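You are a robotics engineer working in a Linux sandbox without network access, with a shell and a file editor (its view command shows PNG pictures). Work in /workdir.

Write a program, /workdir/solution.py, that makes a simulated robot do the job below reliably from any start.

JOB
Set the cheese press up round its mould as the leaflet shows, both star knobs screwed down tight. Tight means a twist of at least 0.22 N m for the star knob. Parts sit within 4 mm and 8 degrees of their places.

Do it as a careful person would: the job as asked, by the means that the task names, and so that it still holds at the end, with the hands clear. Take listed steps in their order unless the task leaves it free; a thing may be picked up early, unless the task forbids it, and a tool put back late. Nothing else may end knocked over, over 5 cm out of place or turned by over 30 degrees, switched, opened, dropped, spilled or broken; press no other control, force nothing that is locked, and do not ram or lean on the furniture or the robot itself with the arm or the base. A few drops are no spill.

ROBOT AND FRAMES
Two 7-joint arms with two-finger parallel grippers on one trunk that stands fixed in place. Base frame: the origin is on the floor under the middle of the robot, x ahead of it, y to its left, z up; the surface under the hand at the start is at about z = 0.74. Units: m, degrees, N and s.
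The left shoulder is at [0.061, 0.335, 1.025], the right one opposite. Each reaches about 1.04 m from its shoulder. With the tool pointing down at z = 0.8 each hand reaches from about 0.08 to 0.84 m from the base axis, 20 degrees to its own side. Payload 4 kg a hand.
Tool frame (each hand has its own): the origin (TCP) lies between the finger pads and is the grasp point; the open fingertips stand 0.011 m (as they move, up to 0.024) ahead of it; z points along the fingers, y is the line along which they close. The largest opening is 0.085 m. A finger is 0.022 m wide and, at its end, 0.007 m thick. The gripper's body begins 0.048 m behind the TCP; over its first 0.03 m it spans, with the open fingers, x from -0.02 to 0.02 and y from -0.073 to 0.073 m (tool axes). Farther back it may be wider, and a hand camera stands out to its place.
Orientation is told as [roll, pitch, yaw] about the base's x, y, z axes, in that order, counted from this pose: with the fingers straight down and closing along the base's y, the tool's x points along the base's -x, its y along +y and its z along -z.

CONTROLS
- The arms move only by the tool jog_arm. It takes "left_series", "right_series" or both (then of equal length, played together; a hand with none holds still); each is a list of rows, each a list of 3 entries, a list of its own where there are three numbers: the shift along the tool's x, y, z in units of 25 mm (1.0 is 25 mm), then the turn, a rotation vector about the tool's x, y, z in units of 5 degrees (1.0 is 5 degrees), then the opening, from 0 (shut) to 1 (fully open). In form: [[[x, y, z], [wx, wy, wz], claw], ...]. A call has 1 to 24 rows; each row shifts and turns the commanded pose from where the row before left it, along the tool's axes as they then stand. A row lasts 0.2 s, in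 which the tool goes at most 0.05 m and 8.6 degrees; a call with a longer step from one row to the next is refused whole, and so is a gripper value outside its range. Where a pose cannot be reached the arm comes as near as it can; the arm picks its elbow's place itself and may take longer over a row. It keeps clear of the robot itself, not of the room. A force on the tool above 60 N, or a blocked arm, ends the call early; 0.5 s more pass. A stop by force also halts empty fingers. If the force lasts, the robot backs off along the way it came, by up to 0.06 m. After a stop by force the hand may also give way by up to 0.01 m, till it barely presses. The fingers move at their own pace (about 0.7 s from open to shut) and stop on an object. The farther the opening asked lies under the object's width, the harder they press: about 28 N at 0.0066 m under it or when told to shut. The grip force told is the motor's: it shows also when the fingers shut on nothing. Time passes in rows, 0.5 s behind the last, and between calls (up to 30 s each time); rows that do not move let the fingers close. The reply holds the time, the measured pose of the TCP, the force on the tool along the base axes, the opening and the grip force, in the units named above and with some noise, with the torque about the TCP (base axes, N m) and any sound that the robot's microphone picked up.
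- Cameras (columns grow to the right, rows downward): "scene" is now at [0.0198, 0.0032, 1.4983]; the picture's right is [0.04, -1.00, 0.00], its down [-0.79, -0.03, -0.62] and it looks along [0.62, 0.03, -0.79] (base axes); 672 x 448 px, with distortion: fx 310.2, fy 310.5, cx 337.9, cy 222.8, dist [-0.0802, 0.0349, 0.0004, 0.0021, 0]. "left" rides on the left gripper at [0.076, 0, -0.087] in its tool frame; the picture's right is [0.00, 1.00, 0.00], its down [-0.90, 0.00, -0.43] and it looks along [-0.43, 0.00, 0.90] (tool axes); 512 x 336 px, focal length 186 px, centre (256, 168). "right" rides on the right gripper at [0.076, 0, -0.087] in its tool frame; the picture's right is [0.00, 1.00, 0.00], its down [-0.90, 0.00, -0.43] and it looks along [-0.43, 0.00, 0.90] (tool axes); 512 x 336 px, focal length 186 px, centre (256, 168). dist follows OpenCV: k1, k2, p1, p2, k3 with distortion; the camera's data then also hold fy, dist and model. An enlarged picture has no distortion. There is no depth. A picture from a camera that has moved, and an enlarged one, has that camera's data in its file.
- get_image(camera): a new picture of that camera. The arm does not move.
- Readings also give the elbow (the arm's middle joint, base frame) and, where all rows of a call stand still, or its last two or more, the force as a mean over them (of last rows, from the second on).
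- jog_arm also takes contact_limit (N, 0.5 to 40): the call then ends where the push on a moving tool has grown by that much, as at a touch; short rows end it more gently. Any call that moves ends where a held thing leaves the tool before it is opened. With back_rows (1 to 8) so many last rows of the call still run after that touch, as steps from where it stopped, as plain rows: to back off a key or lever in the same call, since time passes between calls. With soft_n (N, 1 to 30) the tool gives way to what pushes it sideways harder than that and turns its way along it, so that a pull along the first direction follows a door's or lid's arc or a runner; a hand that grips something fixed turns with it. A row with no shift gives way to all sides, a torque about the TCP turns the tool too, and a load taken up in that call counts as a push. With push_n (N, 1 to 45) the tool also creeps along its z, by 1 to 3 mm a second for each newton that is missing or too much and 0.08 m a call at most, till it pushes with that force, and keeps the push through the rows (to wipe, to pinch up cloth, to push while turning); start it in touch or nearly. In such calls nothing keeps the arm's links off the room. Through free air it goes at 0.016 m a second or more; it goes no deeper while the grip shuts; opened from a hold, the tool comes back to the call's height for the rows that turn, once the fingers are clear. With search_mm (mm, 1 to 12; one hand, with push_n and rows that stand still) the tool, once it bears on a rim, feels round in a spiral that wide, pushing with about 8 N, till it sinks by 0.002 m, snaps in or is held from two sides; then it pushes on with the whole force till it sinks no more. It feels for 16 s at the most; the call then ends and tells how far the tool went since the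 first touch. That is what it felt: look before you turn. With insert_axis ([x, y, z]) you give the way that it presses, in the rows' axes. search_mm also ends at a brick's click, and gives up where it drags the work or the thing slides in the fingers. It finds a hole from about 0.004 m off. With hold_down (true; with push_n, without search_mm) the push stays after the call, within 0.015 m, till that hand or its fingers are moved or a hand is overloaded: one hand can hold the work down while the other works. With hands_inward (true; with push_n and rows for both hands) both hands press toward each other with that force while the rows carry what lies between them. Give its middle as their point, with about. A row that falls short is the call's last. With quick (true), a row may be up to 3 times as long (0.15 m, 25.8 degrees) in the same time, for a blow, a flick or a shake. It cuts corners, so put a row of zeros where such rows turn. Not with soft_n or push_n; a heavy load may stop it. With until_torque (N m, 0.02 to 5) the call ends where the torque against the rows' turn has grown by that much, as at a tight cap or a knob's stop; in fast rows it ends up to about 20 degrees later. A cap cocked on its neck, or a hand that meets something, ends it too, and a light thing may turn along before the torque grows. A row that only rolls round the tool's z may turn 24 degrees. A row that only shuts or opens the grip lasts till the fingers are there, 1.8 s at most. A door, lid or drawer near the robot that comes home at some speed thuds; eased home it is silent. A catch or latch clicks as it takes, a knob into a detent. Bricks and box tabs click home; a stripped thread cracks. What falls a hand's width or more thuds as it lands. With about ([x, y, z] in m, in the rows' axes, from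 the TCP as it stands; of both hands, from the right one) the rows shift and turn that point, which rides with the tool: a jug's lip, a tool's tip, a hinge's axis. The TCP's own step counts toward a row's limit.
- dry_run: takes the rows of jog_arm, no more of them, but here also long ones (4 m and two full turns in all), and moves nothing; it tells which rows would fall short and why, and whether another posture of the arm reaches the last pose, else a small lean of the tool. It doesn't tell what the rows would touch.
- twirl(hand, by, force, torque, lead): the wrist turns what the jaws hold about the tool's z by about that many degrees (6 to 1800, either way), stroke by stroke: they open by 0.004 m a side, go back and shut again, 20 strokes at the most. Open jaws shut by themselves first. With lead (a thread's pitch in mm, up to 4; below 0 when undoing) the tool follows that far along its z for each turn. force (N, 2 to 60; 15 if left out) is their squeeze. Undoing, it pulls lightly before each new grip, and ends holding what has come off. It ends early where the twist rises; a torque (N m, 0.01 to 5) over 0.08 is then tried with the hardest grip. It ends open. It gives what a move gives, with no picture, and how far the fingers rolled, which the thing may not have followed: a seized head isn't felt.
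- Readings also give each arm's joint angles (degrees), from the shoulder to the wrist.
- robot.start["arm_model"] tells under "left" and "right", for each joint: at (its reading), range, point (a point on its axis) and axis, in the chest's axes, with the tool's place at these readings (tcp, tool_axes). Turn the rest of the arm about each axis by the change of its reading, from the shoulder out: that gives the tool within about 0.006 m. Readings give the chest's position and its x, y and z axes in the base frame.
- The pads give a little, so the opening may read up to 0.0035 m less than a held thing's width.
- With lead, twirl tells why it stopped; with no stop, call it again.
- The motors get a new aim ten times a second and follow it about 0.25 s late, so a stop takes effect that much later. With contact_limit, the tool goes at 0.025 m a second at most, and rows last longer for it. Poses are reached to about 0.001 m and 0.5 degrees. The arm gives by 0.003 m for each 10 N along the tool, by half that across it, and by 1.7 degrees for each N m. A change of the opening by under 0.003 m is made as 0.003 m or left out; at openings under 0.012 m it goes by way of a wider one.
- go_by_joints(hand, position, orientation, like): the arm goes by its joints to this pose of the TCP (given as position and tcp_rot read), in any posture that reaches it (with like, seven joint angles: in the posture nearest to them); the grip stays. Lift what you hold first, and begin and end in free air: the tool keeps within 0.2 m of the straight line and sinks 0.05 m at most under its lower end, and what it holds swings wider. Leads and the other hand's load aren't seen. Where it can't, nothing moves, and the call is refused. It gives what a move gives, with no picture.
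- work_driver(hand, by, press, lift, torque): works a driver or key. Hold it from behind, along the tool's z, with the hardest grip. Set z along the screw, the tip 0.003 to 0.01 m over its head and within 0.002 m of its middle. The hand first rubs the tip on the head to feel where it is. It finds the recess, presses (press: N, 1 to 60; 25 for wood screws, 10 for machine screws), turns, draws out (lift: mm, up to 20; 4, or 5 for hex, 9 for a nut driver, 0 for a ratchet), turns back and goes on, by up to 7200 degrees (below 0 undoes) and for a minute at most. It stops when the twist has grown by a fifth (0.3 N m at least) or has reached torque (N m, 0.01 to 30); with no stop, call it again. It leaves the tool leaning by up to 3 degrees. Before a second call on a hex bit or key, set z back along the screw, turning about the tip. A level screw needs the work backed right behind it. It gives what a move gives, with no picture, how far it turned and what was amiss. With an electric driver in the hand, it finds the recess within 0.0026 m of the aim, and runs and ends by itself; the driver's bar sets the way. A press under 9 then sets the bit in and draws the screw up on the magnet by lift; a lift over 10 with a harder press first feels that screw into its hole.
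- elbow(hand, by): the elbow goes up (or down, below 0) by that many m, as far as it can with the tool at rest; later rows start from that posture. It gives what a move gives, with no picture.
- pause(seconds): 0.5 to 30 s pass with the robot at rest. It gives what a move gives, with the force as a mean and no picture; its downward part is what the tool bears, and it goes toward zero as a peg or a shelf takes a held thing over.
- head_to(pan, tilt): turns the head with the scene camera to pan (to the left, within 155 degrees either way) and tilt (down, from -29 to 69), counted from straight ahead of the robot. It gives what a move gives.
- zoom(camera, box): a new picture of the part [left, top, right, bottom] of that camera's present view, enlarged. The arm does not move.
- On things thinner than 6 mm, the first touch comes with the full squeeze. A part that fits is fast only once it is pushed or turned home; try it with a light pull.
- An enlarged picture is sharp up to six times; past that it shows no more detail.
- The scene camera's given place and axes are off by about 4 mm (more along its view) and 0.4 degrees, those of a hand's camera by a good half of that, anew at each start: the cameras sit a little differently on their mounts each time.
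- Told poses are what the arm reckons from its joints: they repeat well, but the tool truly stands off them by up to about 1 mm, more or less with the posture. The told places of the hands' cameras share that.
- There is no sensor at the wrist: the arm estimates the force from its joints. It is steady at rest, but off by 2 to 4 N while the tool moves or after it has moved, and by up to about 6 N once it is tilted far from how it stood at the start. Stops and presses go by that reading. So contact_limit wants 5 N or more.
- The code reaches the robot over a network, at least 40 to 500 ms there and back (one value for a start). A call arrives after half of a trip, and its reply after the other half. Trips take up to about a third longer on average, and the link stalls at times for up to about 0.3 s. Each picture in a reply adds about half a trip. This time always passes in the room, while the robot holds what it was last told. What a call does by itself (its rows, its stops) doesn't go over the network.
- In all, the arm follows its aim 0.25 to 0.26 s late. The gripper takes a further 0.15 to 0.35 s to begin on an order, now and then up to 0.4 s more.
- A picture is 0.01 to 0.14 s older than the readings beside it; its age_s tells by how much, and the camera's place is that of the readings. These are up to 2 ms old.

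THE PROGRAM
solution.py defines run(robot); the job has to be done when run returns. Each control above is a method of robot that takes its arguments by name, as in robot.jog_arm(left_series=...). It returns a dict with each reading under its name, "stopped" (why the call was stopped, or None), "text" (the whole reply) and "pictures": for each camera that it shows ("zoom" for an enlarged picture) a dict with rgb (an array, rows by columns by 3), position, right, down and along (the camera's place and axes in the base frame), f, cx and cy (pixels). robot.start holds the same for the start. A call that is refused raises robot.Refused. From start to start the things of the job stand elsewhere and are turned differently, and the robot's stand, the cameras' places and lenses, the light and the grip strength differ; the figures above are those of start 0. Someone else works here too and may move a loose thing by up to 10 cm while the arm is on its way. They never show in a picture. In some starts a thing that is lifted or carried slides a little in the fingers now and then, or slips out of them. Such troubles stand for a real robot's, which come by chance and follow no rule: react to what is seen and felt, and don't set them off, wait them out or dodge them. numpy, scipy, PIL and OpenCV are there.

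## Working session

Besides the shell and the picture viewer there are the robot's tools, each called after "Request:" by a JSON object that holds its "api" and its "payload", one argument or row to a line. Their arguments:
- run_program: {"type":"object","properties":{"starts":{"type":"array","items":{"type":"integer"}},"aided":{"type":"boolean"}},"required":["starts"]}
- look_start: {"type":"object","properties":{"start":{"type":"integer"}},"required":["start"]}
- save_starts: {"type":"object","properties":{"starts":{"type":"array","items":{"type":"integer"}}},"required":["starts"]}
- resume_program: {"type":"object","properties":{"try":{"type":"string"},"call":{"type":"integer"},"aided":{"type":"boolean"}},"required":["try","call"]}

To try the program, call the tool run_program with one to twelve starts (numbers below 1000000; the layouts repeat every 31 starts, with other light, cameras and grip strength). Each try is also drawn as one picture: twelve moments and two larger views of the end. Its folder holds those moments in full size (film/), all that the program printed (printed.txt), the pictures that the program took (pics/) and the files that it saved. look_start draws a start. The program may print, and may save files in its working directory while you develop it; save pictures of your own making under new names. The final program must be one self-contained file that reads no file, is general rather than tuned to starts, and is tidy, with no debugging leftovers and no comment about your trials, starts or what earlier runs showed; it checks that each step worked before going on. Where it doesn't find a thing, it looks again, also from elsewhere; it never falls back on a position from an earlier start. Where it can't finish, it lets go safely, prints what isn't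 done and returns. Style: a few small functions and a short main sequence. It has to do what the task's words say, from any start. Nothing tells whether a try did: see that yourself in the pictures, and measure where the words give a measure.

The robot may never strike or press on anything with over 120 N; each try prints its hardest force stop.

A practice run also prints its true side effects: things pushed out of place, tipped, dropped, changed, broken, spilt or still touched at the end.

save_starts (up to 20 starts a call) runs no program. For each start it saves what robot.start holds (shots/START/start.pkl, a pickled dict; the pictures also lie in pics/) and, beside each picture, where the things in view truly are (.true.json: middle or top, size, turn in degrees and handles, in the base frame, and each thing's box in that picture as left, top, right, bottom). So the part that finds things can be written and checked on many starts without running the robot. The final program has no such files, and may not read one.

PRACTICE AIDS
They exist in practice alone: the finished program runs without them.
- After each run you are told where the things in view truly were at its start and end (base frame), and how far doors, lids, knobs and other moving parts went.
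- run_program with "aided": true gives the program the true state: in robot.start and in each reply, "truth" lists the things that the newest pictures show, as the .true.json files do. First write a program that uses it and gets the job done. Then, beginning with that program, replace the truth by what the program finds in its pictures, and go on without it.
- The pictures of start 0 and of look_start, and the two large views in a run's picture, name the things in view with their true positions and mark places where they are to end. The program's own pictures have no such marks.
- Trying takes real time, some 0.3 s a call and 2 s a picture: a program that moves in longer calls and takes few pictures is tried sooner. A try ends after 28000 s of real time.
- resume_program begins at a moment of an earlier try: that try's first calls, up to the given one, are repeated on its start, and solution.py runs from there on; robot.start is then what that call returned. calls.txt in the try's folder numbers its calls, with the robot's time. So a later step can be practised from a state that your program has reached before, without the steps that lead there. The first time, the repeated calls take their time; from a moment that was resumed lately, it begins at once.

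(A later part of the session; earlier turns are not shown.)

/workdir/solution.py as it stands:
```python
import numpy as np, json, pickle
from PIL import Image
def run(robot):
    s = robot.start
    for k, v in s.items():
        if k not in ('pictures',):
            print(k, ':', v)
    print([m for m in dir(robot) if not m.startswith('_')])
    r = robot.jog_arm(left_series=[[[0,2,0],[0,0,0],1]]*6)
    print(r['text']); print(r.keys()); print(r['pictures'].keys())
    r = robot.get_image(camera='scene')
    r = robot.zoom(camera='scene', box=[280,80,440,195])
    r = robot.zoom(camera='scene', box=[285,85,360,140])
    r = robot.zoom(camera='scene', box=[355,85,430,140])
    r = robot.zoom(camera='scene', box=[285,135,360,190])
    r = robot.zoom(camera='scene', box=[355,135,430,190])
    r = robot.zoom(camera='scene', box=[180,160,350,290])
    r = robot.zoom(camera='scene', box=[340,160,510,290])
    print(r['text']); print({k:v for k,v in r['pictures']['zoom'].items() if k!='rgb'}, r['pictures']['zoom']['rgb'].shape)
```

View /workdir/runs/001_start0/pics/003_zoom.png

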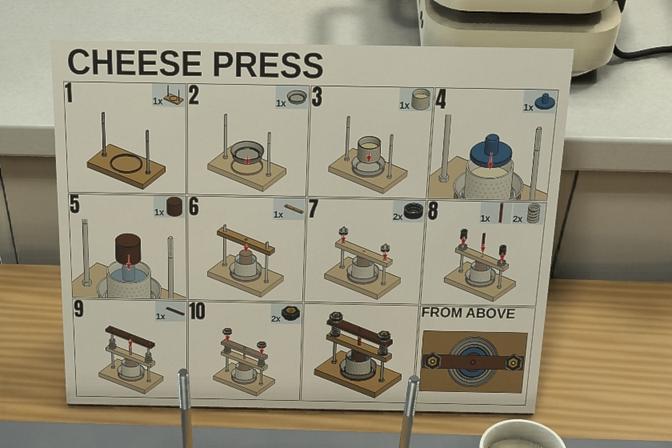

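View /workdir/runs/001_start0/pics/004_zoom.png

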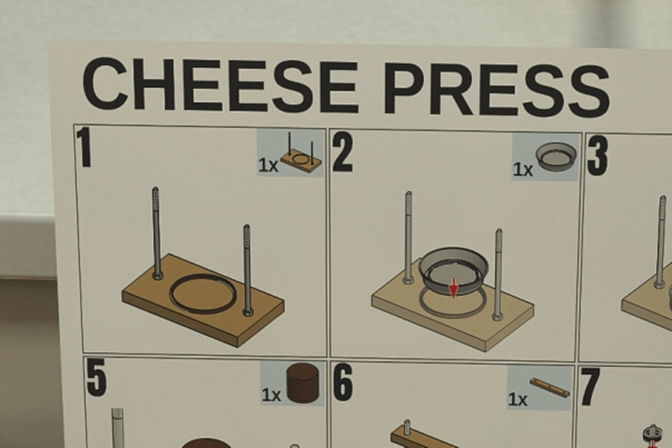

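View /workdir/runs/001_start0/pics/005_zoom.png

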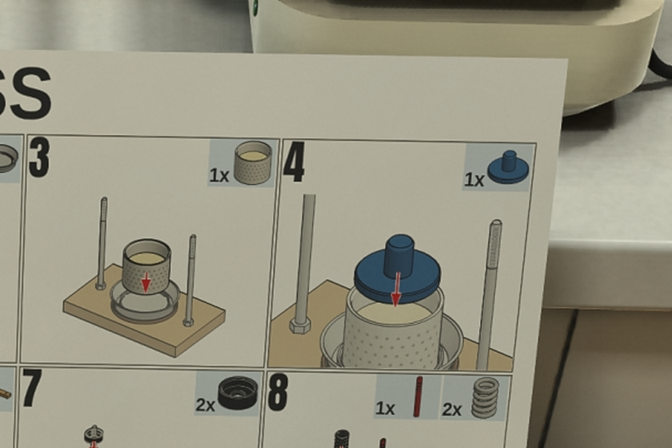

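View /workdir/runs/001_start0/pics/006_zoom.png

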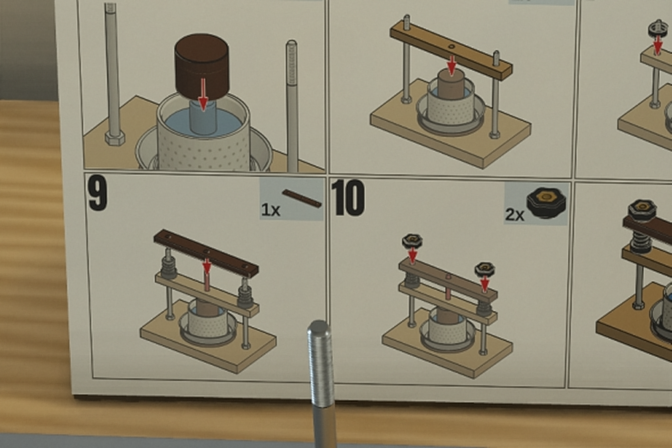

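View /workdir/runs/001_start0/pics/007_zoom.png

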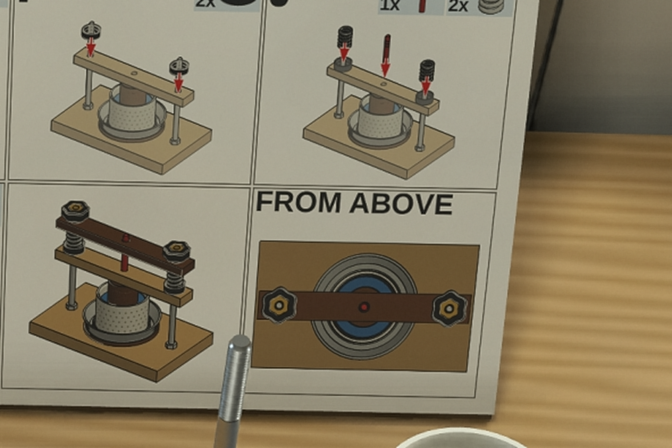

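View /workdir/runs/001_start0/pics/008_zoom.png

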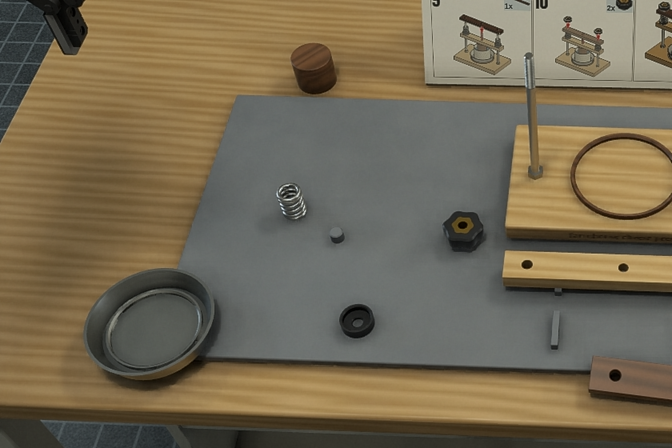

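View /workdir/runs/001_start0/pics/009_zoom.png

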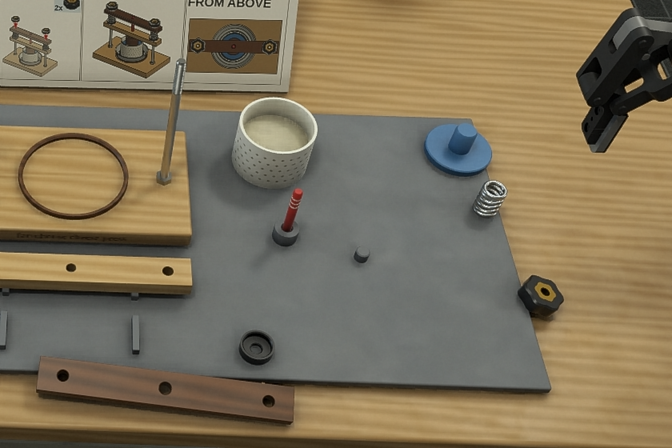

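View /workdir/runs/001_start0/film.png

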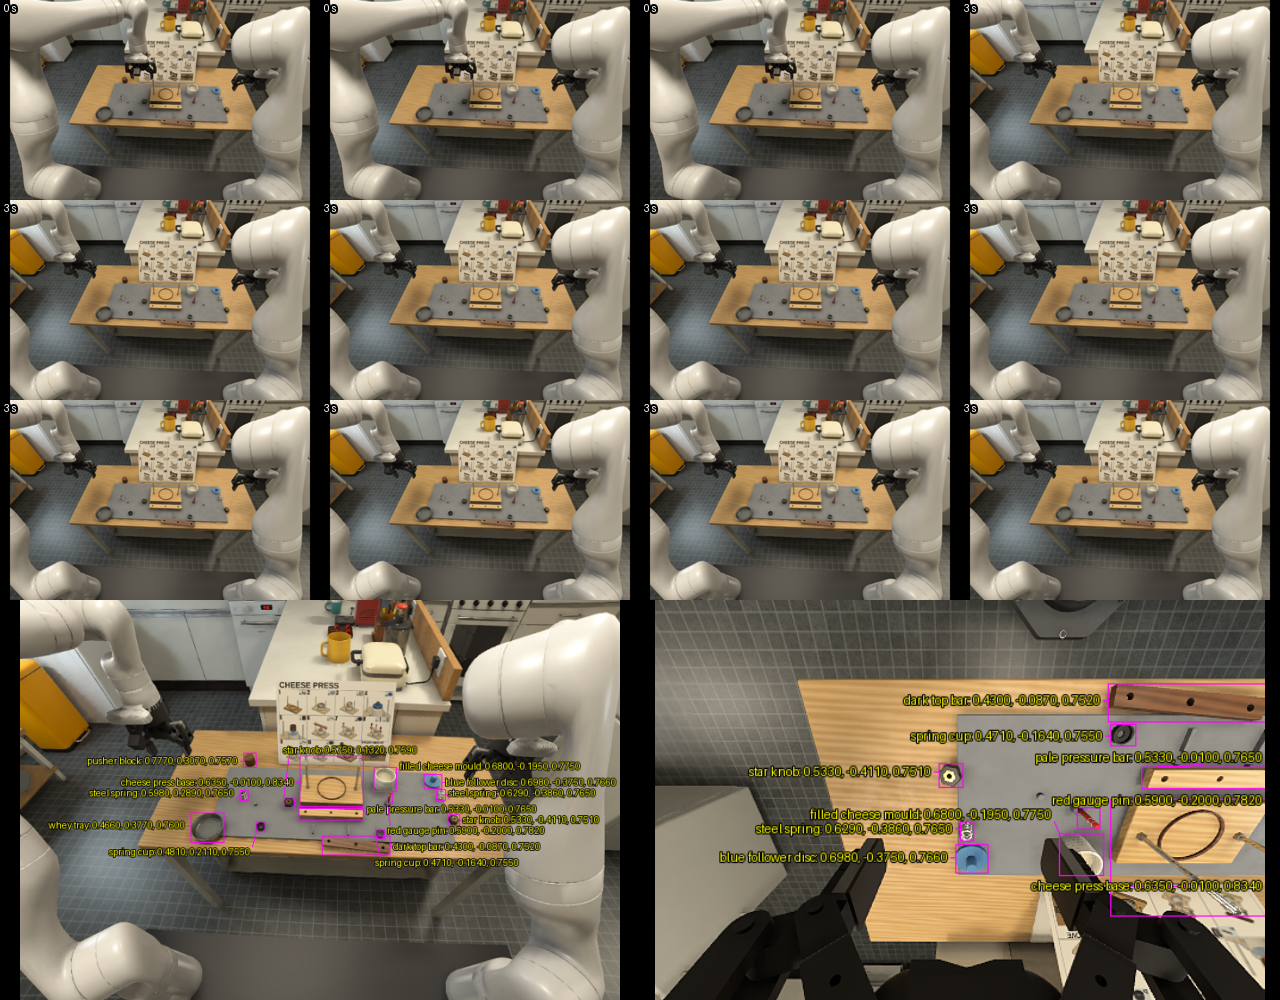

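```bash
cd /workdir; cat > /tmp/m.py <<'EOF'
import json,pickle,numpy as np
from PIL import Image
for s in range(12):
    d={}
    for cam in ['scene','left','right']:
        for t in json.load(open(f'shots/{s}/pics/000_{cam}.true.json'))['things']:
            d[(t['name'],tuple(t['centre']))]=t
    st=pickle.load(open(f'shots/{s}/start.pkl','rb'))
    print('== start',s, st['left_position'], st['right_position'], st['head pan, tilt'], st['chest position'], st['left_tcp_rot'], st['right_tcp_rot'])
    for k,t in sorted(d.items()):
        print('   %-22s %s yaw %6.1f tilt %3d z %s'%(t['name'],t['centre'],t['yaw'],t['tilt'],t['foot_top_z']), t['size'] if s in (0,1,2) else '')
ims=[Image.fromarray(pickle.load(open(f'shots/{s}/start.pkl','rb'))['pictures']['scene']['rgb']) for s in range(12)]
W=Image.new('RGB',(672*3,448*4))
for i,im in enumerate(ims): W.paste(im,(672*(i%3),448*(i//3)))
W.save('/tmp/all.png')
EOF
python3 /tmp/m.py
```

```text
== start 0 [0.5311, 0.1146, 1.0219] [0.496, -0.3935, 0.9976] [2.4, 52.0] [-0.0001, -0.0, 1.0247] [0.0, 0.0, 0.0] [0.0, -0.1, 0.1]
   blue follower disc     [0.698, -0.375, 0.766] yaw -165.0 tilt   0 z [0.75, 0.782] [0.062, 0.062, 0.032]
   cheese press base      [0.635, -0.01, 0.834] yaw  -90.0 tilt   0 z [0.75, 0.918] [0.21, 0.124, 0.168]
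   cheese press leaflet   [0.871, -0.014, 0.873] yaw  -89.0 tilt   0 z [0.74, 1.005] [0.42, 0.193, 0.265]
   dark top bar           [0.43, -0.087, 0.752] yaw  -95.0 tilt  16 z [0.74, 0.764] [0.204, 0.028, 0.012]
   filled cheese mould    [0.68, -0.195, 0.775] yaw  -90.0 tilt   0 z [0.75, 0.8] [0.07, 0.07, 0.05]
   grey parts board       [0.595, -0.01, 0.752] yaw  -90.0 tilt   0 z [0.74, 0.764] [0.78, 0.3, 0.024]
   pale pressure bar      [0.533, -0.01, 0.765] yaw  -90.0 tilt   0 z [0.758, 0.772] [0.204, 0.028, 0.014]
   pusher block           [0.777, 0.307, 0.757] yaw  -40.0 tilt   0 z [0.74, 0.774] [0.04, 0.04, 0.034]
   red gauge pin          [0.59, -0.2, 0.782] yaw  -90.0 tilt   0 z [0.75, 0.814] [0.008, 0.008, 0.064]
   spring cup             [0.471, -0.164, 0.755] yaw  101.0 tilt   0 z [0.75, 0.76] [0.028, 0.028, 0.01]
   spring cup             [0.481, 0.211, 0.755] yaw -147.0 tilt   0 z [0.75, 0.76] [0.028, 0.028, 0.01]
   star knob              [0.533, -0.411, 0.751] yaw  110.0 tilt  13 z [0.737, 0.765] [0.034, 0.032, 0.019]
   star knob              [0.575, 0.132, 0.759] yaw  117.0 tilt   0 z [0.75, 0.769] [0.034, 0.032, 0.019]
   steel spring           [0.598, 0.289, 0.765] yaw    6.0 tilt   0 z [0.75, 0.78] [0.022, 0.022, 0.03]
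   steel spring           [0.629, -0.386, 0.765] yaw  -93.0 tilt   0 z [0.75, 0.78] [0.022, 0.022, 0.03]
   whey tray              [0.466, 0.377, 0.76] yaw  -50.0 tilt   0 z [0.75, 0.77] [0.104, 0.104, 0.02]
== start 1 [0.375, 0.0298, 1.0456] [0.5756, -0.3884, 0.9982] [-2.6, 53.2] [0.0001, 0.0002, 1.0248] [0.0, 0.0, 0.0] [0.0, 0.0, 0.0]
   blue follower disc     [0.601, -0.441, 0.764] yaw  100.0 tilt  18 z [0.738, 0.791] [0.062, 0.062, 0.032]
   cheese press base      [0.599, -0.056, 0.834] yaw   95.0 tilt   0 z [0.75, 0.918] [0.21, 0.124, 0.168]
   cheese press leaflet   [0.821, -0.058, 0.873] yaw  -88.0 tilt   0 z [0.74, 1.005] [0.42, 0.193, 0.265]
   dark top bar           [0.422, 0.041, 0.762] yaw  -91.0 tilt   4 z [0.75, 0.775] [0.204, 0.028, 0.012]
   filled cheese mould    [0.626, -0.228, 0.775] yaw  -90.0 tilt   0 z [0.75, 0.8] [0.07, 0.07, 0.05]
   grey parts board       [0.54, -0.043, 0.752] yaw  -90.0 tilt   0 z [0.74, 0.764] [0.78, 0.3, 0.024]
   pale pressure bar      [0.478, -0.043, 0.765] yaw  -90.0 tilt   0 z [0.758, 0.772] [0.204, 0.028, 0.014]
   pusher block           [0.715, 0.217, 0.757] yaw   54.0 tilt   0 z [0.74, 0.774] [0.04, 0.04, 0.034]
   red gauge pin          [0.536, -0.233, 0.782] yaw  -90.0 tilt   0 z [0.75, 0.814] [0.008, 0.008, 0.064]
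   spring cup             [0.402, -0.278, 0.755] yaw   40.0 tilt   0 z [0.75, 0.76] [0.028, 0.028, 0.01]
   spring cup             [0.611, 0.341, 0.755] yaw  -80.0 tilt   0 z [0.75, 0.76] [0.028, 0.028, 0.01]
   star knob              [0.459, -0.311, 0.759] yaw -176.0 tilt   0 z [0.75, 0.769] [0.034, 0.032, 0.019]
   star knob              [0.514, 0.256, 0.759] yaw  116.0 tilt   0 z [0.75, 0.769] [0.034, 0.032, 0.019]
   steel spring           [0.462, 0.308, 0.765] yaw   -4.0 tilt   0 z [0.75, 0.78] [0.022, 0.022, 0.03]
   steel spring           [0.672, -0.369, 0.765] yaw  129.0 tilt   0 z [0.75, 0.78] [0.022, 0.022, 0.03]
   whey tray              [0.615, 0.142, 0.76] yaw  -90.0 tilt   0 z [0.75, 0.77] [0.104, 0.104, 0.02]
== start 2 [0.4514, 0.0868, 1.0766] [0.4796, -0.256, 1.0148] [-0.3, 52.0] [0.0001, 0.0, 1.0248] [0.0, 0.0, 0.0] [0.0, -0.1, 0.0]
   blue follower disc     [0.622, -0.296, 0.766] yaw -116.0 tilt   0 z [0.75, 0.782] [0.062, 0.062, 0.032]
   cheese press base      [0.619, -0.031, 0.834] yaw  -92.0 tilt   0 z [0.75, 0.918] [0.21, 0.124, 0.168]
   dark top bar           [0.42, 0.054, 0.751] yaw   88.0 tilt  25 z [0.74, 0.763] [0.204, 0.028, 0.012]
   filled cheese mould    [0.679, -0.186, 0.775] yaw  -93.0 tilt   0 z [0.75, 0.8] [0.07, 0.07, 0.05]
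   grey parts board       [0.579, -0.03, 0.752] yaw  -92.0 tilt   0 z [0.74, 0.764] [0.78, 0.3, 0.024]
   pale pressure bar      [0.517, -0.028, 0.765] yaw  -92.0 tilt   0 z [0.758, 0.772] [0.204, 0.028, 0.014]
   pusher block           [0.793, 0.233, 0.757] yaw  137.0 tilt   0 z [0.74, 0.774] [0.04, 0.04, 0.034]
   red gauge pin          [0.568, -0.219, 0.782] yaw  -92.0 tilt   0 z [0.75, 0.814] [0.008, 0.008, 0.064]
   spring cup             [0.432, -0.161, 0.755] yaw   30.0 tilt   0 z [0.75, 0.76] [0.028, 0.028, 0.01]
   spring cup             [0.594, -0.183, 0.755] yaw  166.0 tilt   0 z [0.75, 0.76] [0.028, 0.028, 0.01]
   star knob              [0.527, -0.396, 0.759] yaw   32.0 tilt   0 z [0.75, 0.769] [0.034, 0.032, 0.019]
   star knob              [0.583, 0.32, 0.759] yaw  -84.0 tilt   0 z [0.75, 0.769] [0.034, 0.032, 0.019]
   steel spring           [0.519, -0.336, 0.765] yaw  -75.0 tilt   0 z [0.75, 0.78] [0.022, 0.022, 0.03]
   steel spring           [0.58, 0.171, 0.765] yaw  -79.0 tilt   0 z [0.75, 0.78] [0.022, 0.022, 0.03]
   whey tray              [0.659, 0.153, 0.76] yaw  -92.0 tilt   0 z [0.75, 0.77] [0.104, 0.104, 0.02]
== start 3 [0.5062, 0.1974, 1.0051] [0.4064, -0.2162, 1.1018] [4.5, 54.0] [0.0001, -0.0002, 1.0248] [0.0, 0.0, 0.0] [0.0, -0.1, -0.2]
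   blue follower disc     [0.58, -0.232, 0.766] yaw  -13.0 tilt   0 z [0.75, 0.782] 
   cheese press base      [0.567, 0.049, 0.834] yaw  -89.0 tilt   0 z [0.75, 0.918] 
   cheese press leaflet   [0.824, 0.068, 0.873] yaw  -90.0 tilt   0 z [0.74, 1.005] 
   dark top bar           [0.382, -0.049, 0.756] yaw  -85.0 tilt   0 z [0.75, 0.762] 
   filled cheese mould    [0.722, -0.245, 0.765] yaw -127.0 tilt   0 z [0.74, 0.79] 
   grey parts board       [0.527, 0.048, 0.752] yaw  -89.0 tilt   0 z [0.74, 0.764] 
   pale pressure bar      [0.465, 0.047, 0.765] yaw  -89.0 tilt   0 z [0.758, 0.772] 
   pusher block           [0.64, 0.431, 0.767] yaw  -59.0 tilt   0 z [0.75, 0.784] 
   red gauge pin          [0.524, -0.142, 0.782] yaw  -89.0 tilt   0 z [0.75, 0.814] 
   spring cup             [0.429, 0.42, 0.755] yaw  -97.0 tilt   0 z [0.75, 0.76] 
   spring cup             [0.464, -0.16, 0.755] yaw   15.0 tilt   0 z [0.75, 0.76] 
   star knob              [0.519, -0.333, 0.759] yaw   55.0 tilt   0 z [0.75, 0.769] 
   star knob              [0.569, 0.424, 0.759] yaw  -59.0 tilt   0 z [0.75, 0.769] 
   steel spring           [0.475, 0.396, 0.765] yaw    5.0 tilt   0 z [0.75, 0.78] 
   steel spring           [0.584, -0.373, 0.751] yaw -175.0 tilt  90 z [0.737, 0.764] 
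   whey tray              [0.404, 0.287, 0.76] yaw  -91.0 tilt   0 z [0.75, 0.77] 
== start 4 [0.487, 0.2418, 1.0735] [0.4739, -0.2662, 1.0604] [-5.2, 46.0] [0.0, 0.0, 1.0251] [0.0, 0.0, 0.1] [0.0, 0.0, 0.0]
   blue follower disc     [0.507, -0.27, 0.766] yaw   -4.0 tilt   0 z [0.75, 0.782] 
   cheese press base      [0.679, 0.054, 0.834] yaw  -90.0 tilt   0 z [0.75, 0.918] 
   dark top bar           [0.524, 0.055, 0.764] yaw  -90.0 tilt   0 z [0.758, 0.77] 
   filled cheese mould    [0.723, -0.132, 0.775] yaw  -90.0 tilt   0 z [0.75, 0.8] 
   grey parts board       [0.639, 0.054, 0.752] yaw  -90.0 tilt   0 z [0.74, 0.764] 
   pale pressure bar      [0.577, 0.054, 0.765] yaw  -90.0 tilt   0 z [0.758, 0.772] 
   pusher block           [0.801, 0.35, 0.764] yaw    9.0 tilt  27 z [0.739, 0.789] 
   red gauge pin          [0.633, -0.136, 0.782] yaw  -90.0 tilt   0 z [0.75, 0.814] 
   spring cup             [0.486, 0.249, 0.753] yaw  -54.0 tilt  42 z [0.736, 0.77] 
   spring cup             [0.594, -0.124, 0.755] yaw   36.0 tilt   0 z [0.75, 0.76] 
   star knob              [0.48, 0.298, 0.751] yaw   86.0 tilt  12 z [0.738, 0.764] 
   star knob              [0.588, -0.314, 0.759] yaw  143.0 tilt   0 z [0.75, 0.769] 
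   steel spring           [0.543, -0.201, 0.765] yaw   27.0 tilt   0 z [0.75, 0.78] 
   steel spring           [0.573, 0.273, 0.765] yaw  -15.0 tilt   0 z [0.75, 0.78] 
   whey tray              [0.681, 0.251, 0.76] yaw   20.0 tilt   0 z [0.75, 0.77] 
== start 5 [0.514, 0.176, 0.9978] [0.5077, -0.1936, 1.0302] [1.0, 46.3] [-0.0, 0.0001, 1.0249] [0.0, 0.0, 0.0] [0.0, 0.0, 0.0]
   blue follower disc     [0.712, -0.24, 0.766] yaw  -10.0 tilt   0 z [0.75, 0.782] 
   cheese press base      [0.735, 0.07, 0.834] yaw  -90.0 tilt   0 z [0.75, 0.918] 
   dark top bar           [0.58, 0.069, 0.764] yaw  -90.0 tilt   0 z [0.758, 0.77] 
   filled cheese mould    [0.78, -0.115, 0.775] yaw  -90.0 tilt   0 z [0.75, 0.8] 
   grey parts board       [0.695, 0.069, 0.752] yaw  -90.0 tilt   0 z [0.74, 0.764] 
   pale pressure bar      [0.633, 0.069, 0.765] yaw  -90.0 tilt   0 z [0.758, 0.772] 
   pusher block           [0.771, 0.423, 0.767] yaw  141.0 tilt   0 z [0.75, 0.784] 
   red gauge pin          [0.69, -0.121, 0.782] yaw  -90.0 tilt   0 z [0.75, 0.814] 
   spring cup             [0.653, -0.134, 0.755] yaw   47.0 tilt   0 z [0.75, 0.76] 
   spring cup             [0.687, 0.301, 0.755] yaw  -64.0 tilt   0 z [0.75, 0.76] 
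   star knob              [0.582, 0.33, 0.759] yaw -131.0 tilt   0 z [0.75, 0.769] 
   star knob              [0.688, -0.331, 0.751] yaw  128.0 tilt  12 z [0.737, 0.766] 
   steel spring           [0.661, 0.405, 0.765] yaw  -17.0 tilt   0 z [0.75, 0.78] 
   steel spring           [0.785, -0.282, 0.765] yaw -103.0 tilt   0 z [0.75, 0.78] 
   whey tray              [0.77, 0.255, 0.76] yaw  -90.0 tilt   0 z [0.75, 0.77] 
== start 6 [0.4488, 0.1006, 1.0982] [0.4381, -0.4066, 0.9969] [-23.9, 52.6] [0.0, 0.0001, 1.0247] [-0.1, -0.1, 0.0] [0.0, 0.0, 0.0]
   blue follower disc     [0.514, -0.447, 0.766] yaw   61.0 tilt   0 z [0.75, 0.782] 
   cheese press base      [0.687, -0.048, 0.834] yaw   87.0 tilt   0 z [0.75, 0.918] 
   dark top bar           [0.423, -0.001, 0.746] yaw  -89.0 tilt   0 z [0.74, 0.752] 
   filled cheese mould    [0.76, -0.366, 0.772] yaw  165.0 tilt  13 z [0.738, 0.806] 
   grey parts board       [0.595, -0.06, 0.752] yaw  -90.0 tilt   0 z [0.74, 0.764] 
   pale pressure bar      [0.533, -0.06, 0.765] yaw  -90.0 tilt   0 z [0.758, 0.772] 
   pusher block           [0.788, 0.196, 0.757] yaw  -41.0 tilt   0 z [0.74, 0.774] 
   red gauge pin          [0.59, -0.25, 0.782] yaw  -90.0 tilt   0 z [0.75, 0.814] 
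   spring cup             [0.439, -0.272, 0.752] yaw -129.0 tilt  35 z [0.736, 0.767] 
   spring cup             [0.439, 0.166, 0.752] yaw  102.0 tilt  37 z [0.738, 0.766] 
   star knob              [0.492, 0.2, 0.759] yaw   22.0 tilt   0 z [0.75, 0.769] 
   star knob              [0.68, -0.297, 0.759] yaw   87.0 tilt   0 z [0.75, 0.769] 
   steel spring           [0.57, 0.137, 0.765] yaw -111.0 tilt   0 z [0.75, 0.78] 
   steel spring           [0.601, -0.315, 0.765] yaw   18.0 tilt   0 z [0.75, 0.78] 
   whey tray              [0.67, 0.125, 0.76] yaw  -90.0 tilt   0 z [0.75, 0.77] 
== start 7 [0.4507, 0.0949, 1.0755] [0.4566, -0.2948, 1.0263] [-6.0, 53.8] [-0.0, -0.0, 1.0246] [0.0, -0.1, 0.1] [0.0, 0.0, -0.1]
   blue follower disc     [0.483, -0.412, 0.763] yaw   92.0 tilt  16 z [0.739, 0.787] 
   cheese press base      [0.585, -0.01, 0.834] yaw  -90.0 tilt   0 z [0.75, 0.918] 
   dark top bar           [0.404, -0.116, 0.756] yaw  110.0 tilt   0 z [0.75, 0.762] 
   filled cheese mould    [0.622, -0.185, 0.775] yaw   88.0 tilt   0 z [0.75, 0.8] 
   grey parts board       [0.545, -0.01, 0.752] yaw  -90.0 tilt   0 z [0.74, 0.764] 
   pale pressure bar      [0.483, -0.01, 0.765] yaw  -90.0 tilt   0 z [0.758, 0.772] 
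   pusher block           [0.656, 0.32, 0.767] yaw   28.0 tilt   0 z [0.75, 0.784] 
   red gauge pin          [0.54, -0.2, 0.782] yaw  -90.0 tilt   0 z [0.75, 0.814] 
   spring cup             [0.416, 0.362, 0.755] yaw  -92.0 tilt   0 z [0.75, 0.76] 
   spring cup             [0.54, -0.161, 0.755] yaw  130.0 tilt   0 z [0.75, 0.76] 
   star knob              [0.424, -0.288, 0.759] yaw   77.0 tilt   0 z [0.75, 0.769] 
   star knob              [0.581, 0.37, 0.759] yaw  -56.0 tilt   0 z [0.75, 0.769] 
   steel spring           [0.523, 0.216, 0.765] yaw  170.0 tilt   0 z [0.75, 0.78] 
   steel spring           [0.588, -0.367, 0.765] yaw   47.0 tilt   0 z [0.75, 0.78] 
   whey tray              [0.62, 0.175, 0.76] yaw  -90.0 tilt   0 z [0.75, 0.77] 
== start 8 [0.5195, 0.1603, 1.02] [0.4996, -0.2142, 1.0279] [-2.4, 52.2] [0.0001, 0.0002, 1.0248] [0.0, 0.0, 0.0] [0.1, -0.1, 0.0]
   blue follower disc     [0.577, -0.351, 0.766] yaw   37.0 tilt   0 z [0.75, 0.782] 
   cheese press base      [0.627, 0.031, 0.834] yaw  -88.0 tilt   0 z [0.75, 0.918] 
   cheese press leaflet   [0.869, -0.041, 0.873] yaw  -89.0 tilt   0 z [0.74, 1.005] 
   dark top bar           [0.416, -0.066, 0.746] yaw  -86.0 tilt   0 z [0.74, 0.752] 
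   filled cheese mould    [0.677, -0.152, 0.775] yaw  -88.0 tilt   0 z [0.75, 0.8] 
   grey parts board       [0.587, 0.03, 0.752] yaw  -88.0 tilt   0 z [0.74, 0.764] 
   pale pressure bar      [0.525, 0.029, 0.765] yaw  -88.0 tilt   0 z [0.758, 0.772] 
   pusher block           [0.788, 0.296, 0.757] yaw   88.0 tilt   0 z [0.74, 0.774] 
   red gauge pin          [0.587, -0.16, 0.782] yaw  -88.0 tilt   0 z [0.75, 0.814] 
   spring cup             [0.495, 0.299, 0.755] yaw   -1.0 tilt   0 z [0.75, 0.76] 
   spring cup             [0.545, -0.135, 0.755] yaw -148.0 tilt   0 z [0.75, 0.76] 
   star knob              [0.553, 0.225, 0.759] yaw -157.0 tilt   0 z [0.75, 0.769] 
   star knob              [0.578, -0.26, 0.759] yaw -179.0 tilt   0 z [0.75, 0.769] 
   steel spring           [0.483, -0.003, 0.765] yaw  124.0 tilt   0 z [0.75, 0.78] 
   steel spring           [0.731, -0.3, 0.765] yaw   76.0 tilt   0 z [0.75, 0.78] 
   whey tray              [0.579, 0.363, 0.76] yaw  176.0 tilt   0 z [0.75, 0.77] 
== start 9 [0.5212, 0.1558, 1.0075] [0.4081, -0.2126, 1.0999] [6.2, 51.7] [0.0, -0.0, 1.0248] [0.1, 0.0, 0.0] [0.1, -0.1, 0.0]
   blue follower disc     [0.542, -0.322, 0.766] yaw  112.0 tilt   0 z [0.75, 0.782] 
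   cheese press base      [0.652, 0.051, 0.834] yaw   94.0 tilt   0 z [0.75, 0.918] 
   cheese press leaflet   [0.855, 0.044, 0.873] yaw  -90.0 tilt   0 z [0.74, 1.005] 
   dark top bar           [0.427, -0.04, 0.752] yaw   91.0 tilt  27 z [0.74, 0.763] 
   filled cheese mould    [0.78, -0.24, 0.765] yaw  -10.0 tilt   0 z [0.74, 0.79] 
   grey parts board       [0.586, 0.047, 0.752] yaw  -89.0 tilt   0 z [0.74, 0.764] 
   pale pressure bar      [0.547, 0.116, 0.763] yaw  -90.0 tilt  27 z [0.75, 0.775] 
   pusher block           [0.783, 0.378, 0.757] yaw  -33.0 tilt   0 z [0.74, 0.774] 
   red gauge pin          [0.584, -0.143, 0.782] yaw  -89.0 tilt   0 z [0.75, 0.814] 
   spring cup             [0.449, -0.205, 0.755] yaw   92.0 tilt   0 z [0.75, 0.76] 
   spring cup             [0.502, -0.089, 0.755] yaw  167.0 tilt   0 z [0.75, 0.76] 
   star knob              [0.56, 0.337, 0.759] yaw  141.0 tilt   0 z [0.75, 0.769] 
   star knob              [0.624, -0.354, 0.751] yaw  -30.0 tilt  13 z [0.737, 0.765] 
   steel spring           [0.573, -0.23, 0.765] yaw  -53.0 tilt   0 z [0.75, 0.78] 
   steel spring           [0.607, 0.426, 0.765] yaw  -42.0 tilt   0 z [0.75, 0.78] 
   whey tray              [0.658, 0.233, 0.76] yaw  -89.0 tilt   0 z [0.75, 0.77] 
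== start 10 [0.5408, 0.0523, 1.1048] [0.4252, -0.3389, 1.0875] [-8.8, 52.6] [0.0001, -0.0, 1.0249] [0.0, 0.0, 0.0] [-0.1, -0.1, 0.0]
   blue follower disc     [0.601, -0.399, 0.766] yaw  -26.0 tilt   0 z [0.75, 0.782] 
   cheese press base      [0.585, -0.11, 0.834] yaw  -90.0 tilt   0 z [0.75, 0.918] 
   cheese press leaflet   [0.823, -0.132, 0.873] yaw  -88.0 tilt   0 z [0.74, 1.005] 
   dark top bar           [0.43, -0.11, 0.764] yaw  -90.0 tilt   0 z [0.758, 0.77] 
   filled cheese mould    [0.63, -0.295, 0.775] yaw  -90.0 tilt   0 z [0.75, 0.8] 
   grey parts board       [0.545, -0.11, 0.752] yaw  -90.0 tilt   0 z [0.74, 0.764] 
   pale pressure bar      [0.483, -0.11, 0.765] yaw  -90.0 tilt   0 z [0.758, 0.772] 
   pusher block           [0.644, 0.269, 0.767] yaw  -75.0 tilt   0 z [0.75, 0.784] 
   red gauge pin          [0.54, -0.3, 0.782] yaw  -90.0 tilt   0 z [0.75, 0.814] 
   spring cup             [0.407, -0.26, 0.755] yaw   15.0 tilt   0 z [0.75, 0.76] 
   spring cup             [0.541, -0.259, 0.755] yaw  173.0 tilt   0 z [0.75, 0.76] 
   star knob              [0.423, 0.129, 0.759] yaw -174.0 tilt   0 z [0.75, 0.769] 
   star knob              [0.549, -0.48, 0.759] yaw   46.0 tilt   0 z [0.75, 0.769] 
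   steel spring           [0.489, 0.12, 0.765] yaw   50.0 tilt   0 z [0.75, 0.78] 
   steel spring           [0.64, -0.478, 0.765] yaw   56.0 tilt   0 z [0.75, 0.78] 
   whey tray              [0.62, 0.075, 0.76] yaw  -90.0 tilt   0 z [0.75, 0.77] 
== start 11 [0.4768, 0.2614, 1.0097] [0.4405, -0.1329, 1.0658] [4.5, 48.3] [0.0, 0.0, 1.0247] [0.0, 0.0, 0.0] [0.0, 0.0, -0.1]
   blue follower disc     [0.601, -0.219, 0.766] yaw   23.0 tilt   0 z [0.75, 0.782] 
   cheese press base      [0.735, 0.09, 0.834] yaw  -90.0 tilt   0 z [0.75, 0.918] 
   dark top bar           [0.51, 0.121, 0.746] yaw  -86.0 tilt   0 z [0.74, 0.752] 
   filled cheese mould    [0.804, -0.11, 0.775] yaw  -67.0 tilt   0 z [0.75, 0.8] 
   grey parts board       [0.695, 0.09, 0.752] yaw  -90.0 tilt   0 z [0.74, 0.764] 
   pale pressure bar      [0.633, 0.09, 0.765] yaw  -90.0 tilt   0 z [0.758, 0.772] 
   pusher block           [0.879, 0.389, 0.757] yaw   39.0 tilt   0 z [0.74, 0.774] 
   red gauge pin          [0.69, -0.1, 0.782] yaw  -90.0 tilt   0 z [0.75, 0.814] 
   spring cup             [0.537, -0.14, 0.751] yaw  -51.0 tilt  30 z [0.737, 0.765] 
   spring cup             [0.537, 0.285, 0.751] yaw  142.0 tilt  30 z [0.737, 0.765] 
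   star knob              [0.691, 0.45, 0.759] yaw   14.0 tilt   0 z [0.75, 0.769] 
   star knob              [0.757, -0.298, 0.759] yaw  -48.0 tilt   0 z [0.75, 0.769] 
   steel spring           [0.583, -0.142, 0.765] yaw -137.0 tilt   0 z [0.75, 0.78] 
   steel spring           [0.663, 0.275, 0.765] yaw   71.0 tilt   0 z [0.75, 0.78] 
   whey tray              [0.77, 0.275, 0.76] yaw  -90.0 tilt   0 z [0.75, 0.77] 
```

View /tmp/all.png

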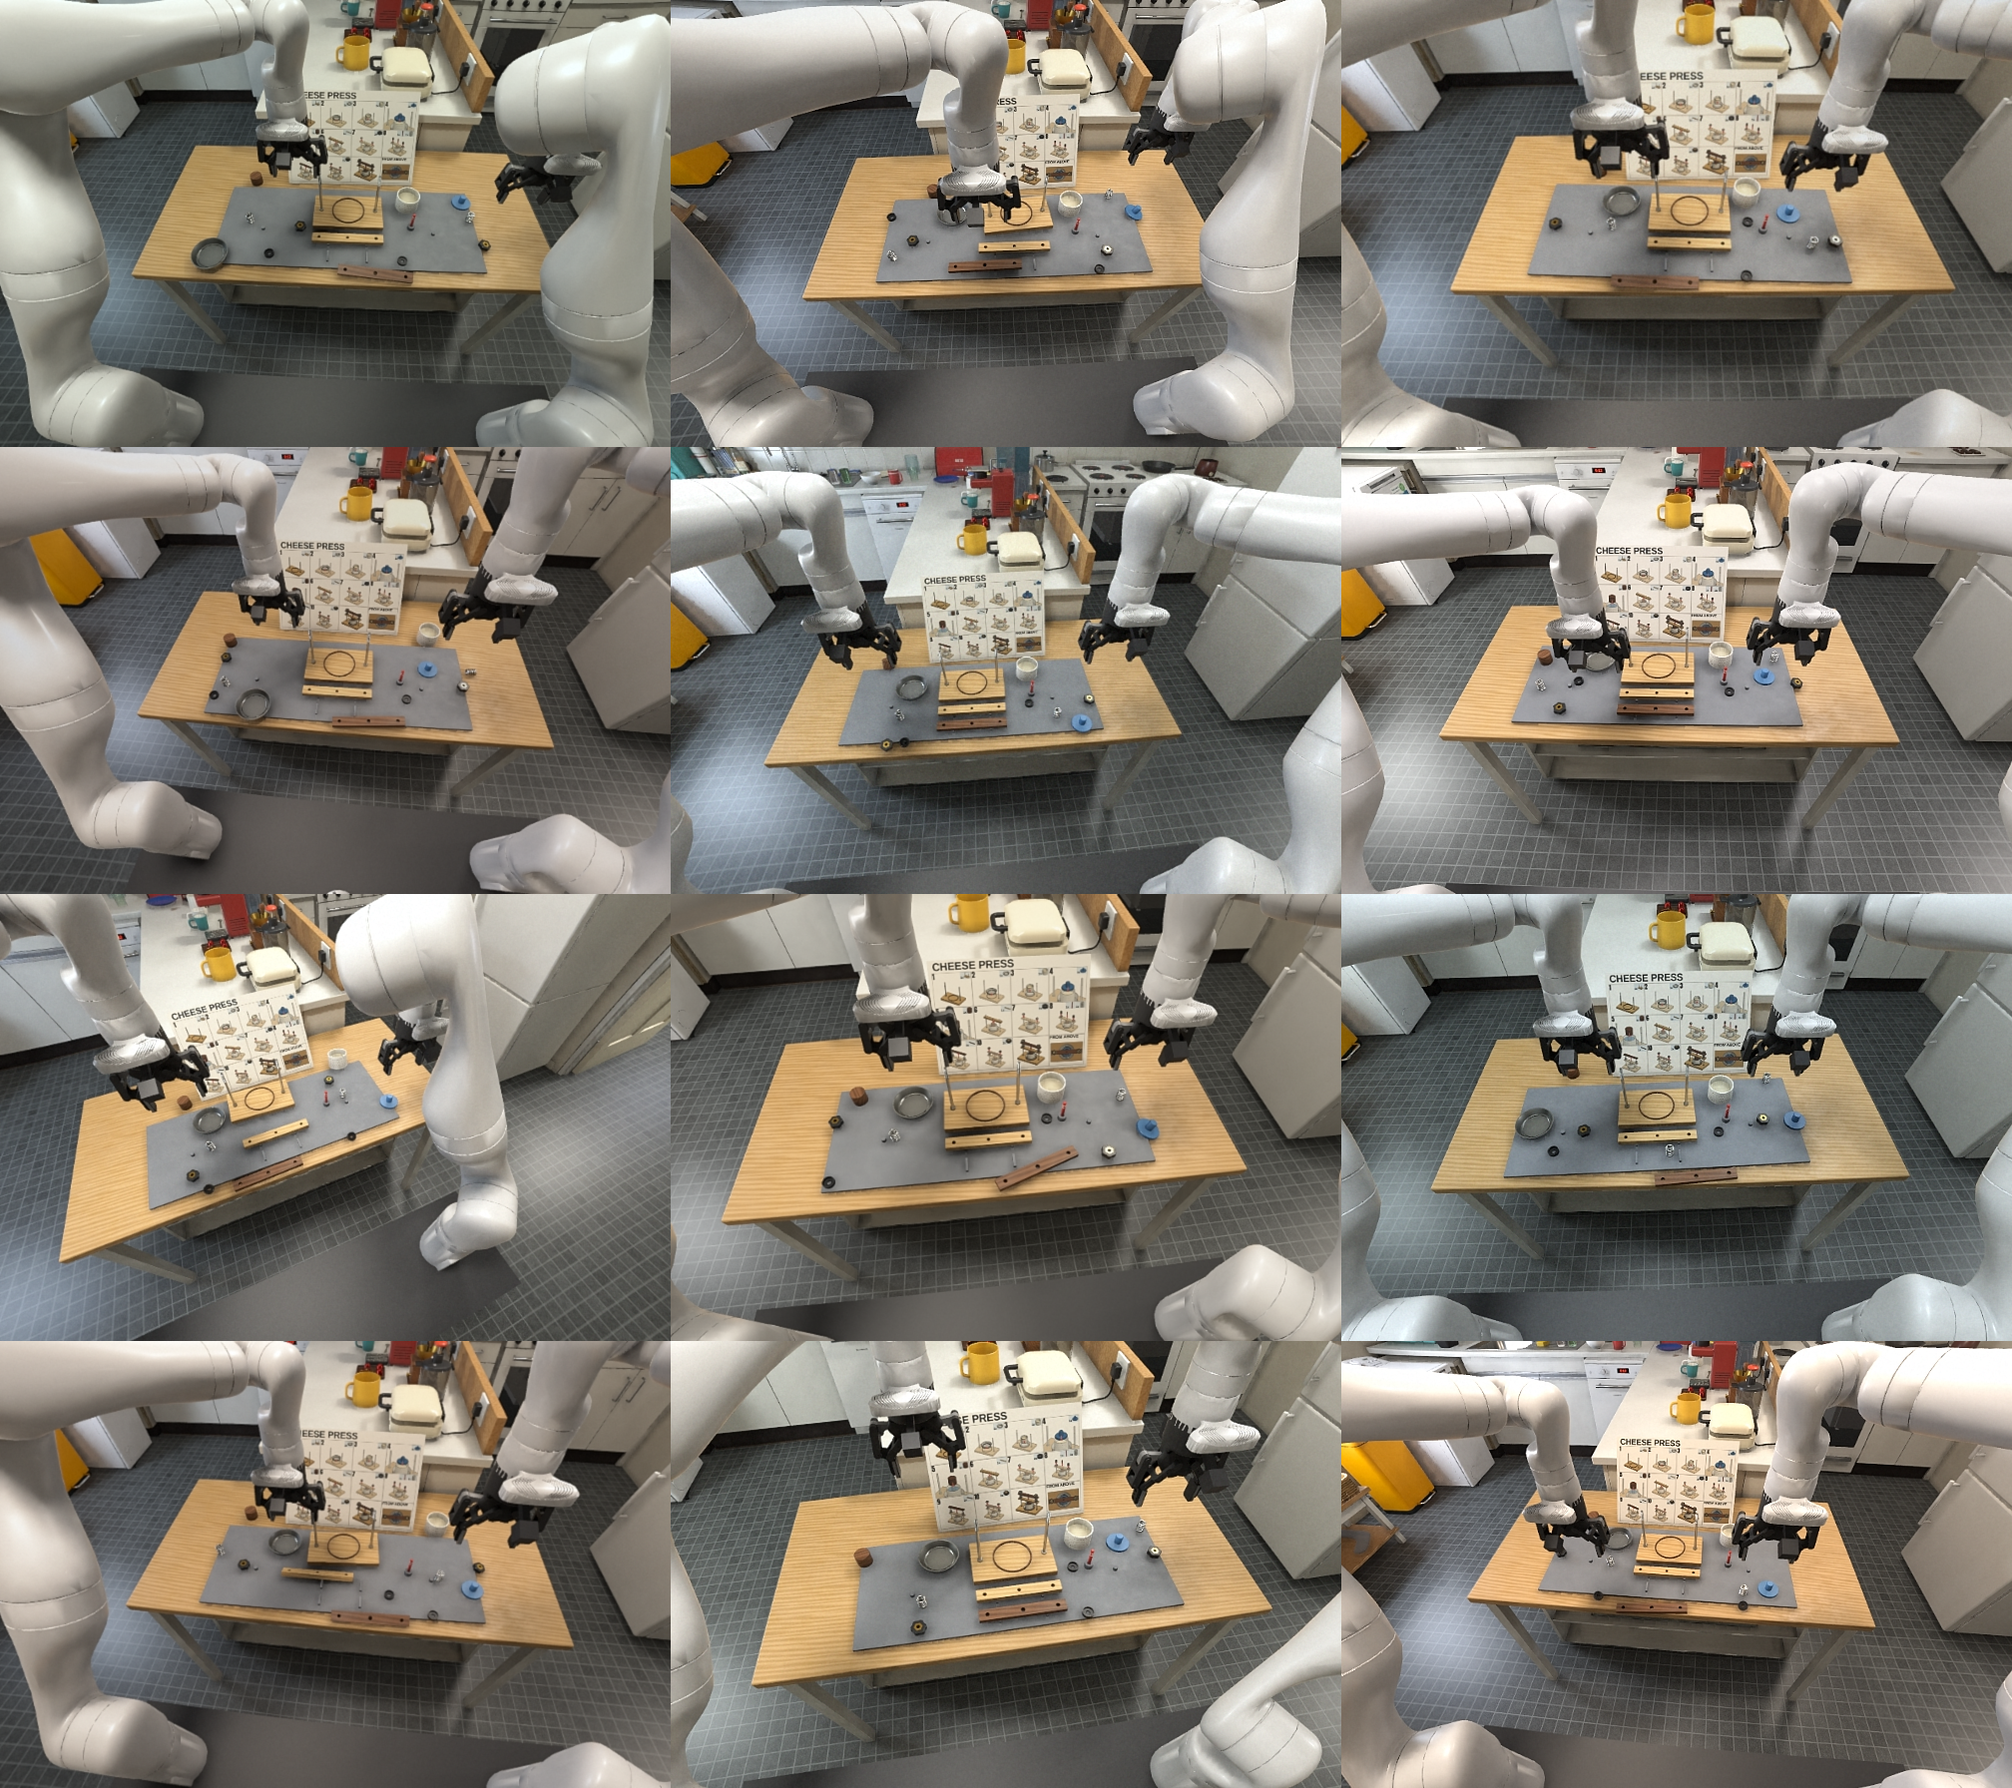

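```bash
mkdir -p /workdir/dev; cd /workdir
cat > dev/lib0.py <<'EOF'
import numpy as np, pickle, cv2
from scipy.spatial.transform import Rotation as Rot
DOWN = np.diag([-1., 1, -1])
def rot(v): return Rot.from_rotvec(v).as_matrix()
def rz(d): return rot([0, 0, np.radians(d)])
def ry(d): return rot([0, np.radians(d), 0])
def rx(d): return rot([np.radians(d), 0, 0])
def tip(w): return 0.011 + np.sqrt(0.0575**2 - (0.037 - (0.0854 - w) / 2)**2) - 0.044
class Bot:
    def __init__(s, robot):
        s.r = robot; s.last = robot.start; s.claw = {'left': 1., 'right': 1.}; s.shots = []
    def call(s, name, **k):
        s.last = getattr(s.r, name)(**k); return s.last
    def pose(s, h):
        return np.array(s.last[h + '_position']), Rot.from_euler('xyz', s.last[h + '_tcp_rot'], degrees=True).as_matrix() @ DOWN
    def rows(s, h, p, R, step=0.04, turn=8.0):
        p0, R0 = s.pose(h)
        rv = Rot.from_matrix(R0.T @ R).as_rotvec()
        n = int(max(1, np.ceil(np.linalg.norm(p - p0) / step), np.ceil(np.degrees(np.linalg.norm(rv)) / turn)))
        return [[((R0 @ rot(rv * i / n)).T @ (p - p0) / n / 0.025).tolist(), (np.degrees(rv) / n / 5).tolist(), s.claw[h]] for i in range(n)]
    def move(s, h, p=None, R=None, w=None, step=0.04, fix=0, **k):
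        p0, R0 = s.pose(h)
        p = p0 if p is None else np.array(p, float); R = R0 if R is None else R
        if w is not None: s.claw[h] = float(np.clip(w / 0.085, 0, 1))
        rows = s.rows(h, p, R, step)
        for i in range(0, len(rows), 24):
            r = s.call('jog_arm', **{h + '_series': rows[i:i + 24]}, **k)
            if r['stopped']: print('  stopped:', r['stopped']); return r
        for _ in range(fix):
            r = s.call('jog_arm', **{h + '_series': s.rows(h, p, R)})
        return r
    def err(s, h, p, R):
        p0, R0 = s.pose(h)
        return np.round((p0 - p) * 1e3, 1), np.round(np.degrees(Rot.from_matrix(R0 @ R.T).as_rotvec()), 2)
    def zoom(s, h, P, rad, tag=''):
        if h == 'scene':
            c = s.scene; W, H = 672, 448
            A = np.array([c['right'], c['down'], c['along']]); q = A @ (np.array(P) - c['position'])
        else:
            c = s.r.start['pictures'][h]; W, H = 512, 336
            p, R = s.pose(h)
            A = np.array([[0, 1, 0], [-.903, 0, -.43], [-.43, 0, .903]]); q = A @ (R.T @ (np.array(P) - p) - [0.076, 0, -0.087])
        u, v = c['cx'] + c['f'] * q[0] / q[2], c['cy'] + c['f'] * q[1] / q[2]
        hh = min(max(c['f'] * rad / q[2], H / 12), H / 2); hw = hh * W / H
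        u = np.clip(u, hw, W - hw); v = np.clip(v, hh, H - hh)
        r = s.call('zoom', camera=h, box=[float(x) for x in (u - hw, v - hh, u + hw, v + hh)])
        d = dict(r['pictures']['zoom']); d.update(tag=tag, cam=h, truth=r.get('truth'), poses={k: s.pose(k) for k in ('left', 'right')}, opening={k: r[k + '_opening'] for k in ('left', 'right')})
        s.shots.append(d); return d
    def save(s, name='shots.pkl'):
        pickle.dump(s.shots, open(name, 'wb'))
def things(r, name):
    t = r['truth']; t = t['things'] if isinstance(t, dict) else t
    return [x for x in t if name in x['name']]
EOF
cat > dev/e1.py <<'EOF'
def run(robot):
    b = Bot(robot)
    print(type(robot.start['truth']), str(robot.start['truth'])[:300])
    T = lambda n, i=0: np.array(things(robot.start, n)[i]['centre'])
    plan = {'left': [('tray', 0, .06), ('cup', 0, .02), ('spring', None, .022), ('knob', 0, .024), ('pusher', 0, .03)],
            'right': [('mould', 0, .045), ('follower', 0, .04), ('pin', 0, .04)]}
    for h in plan:
        for n, i, rad in plan[h]:
            P = T(n, i) if i is not None else T('steel spring', 0)
            print(n, P)
            far = np.hypot(P[0] - .06, abs(P[1]) - .335) > .68
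            for k, (lean, dist) in enumerate([(-20, .17), (0, .15), (30, .15)] if not far else [(10, .17), (30, .15)]):
                R = ry(-lean) @ DOWN
                cam = P - R @ np.array([-.34, 0, .94]) * (dist + (0.04 if n in ('pin','tray','mould') else 0))
                p = cam - R @ np.array([0.076, 0, -0.087])
                if k == 0:
                    b.move(h, [*b.pose(h)[0][:2], 0.97]); b.move(h, [p[0], p[1], 0.97], R)
                r = b.move(h, p, R); e1 = b.err(h, p, R)
                r = b.call('pause', seconds=0.5); e2 = b.err(h, p, R)
                print(n, lean, np.round(p, 3), e1, e2, r[h + '_joint angles'])
                b.zoom(h, P, rad, f'{n}_{lean}')
        b.move(h, [*b.pose(h)[0][:2], 0.97]); b.move(h, [0.45, .4 if h == 'left' else -.4, 0.97], DOWN)
    r = robot.dry_run(left_series=[[[-12, -16, 0], [0, 0, 0], 1]])
    print(r)
    b.save()
EOF
cat dev/lib0.py dev/e1.py > solution.py
```

```text
(no output)
```

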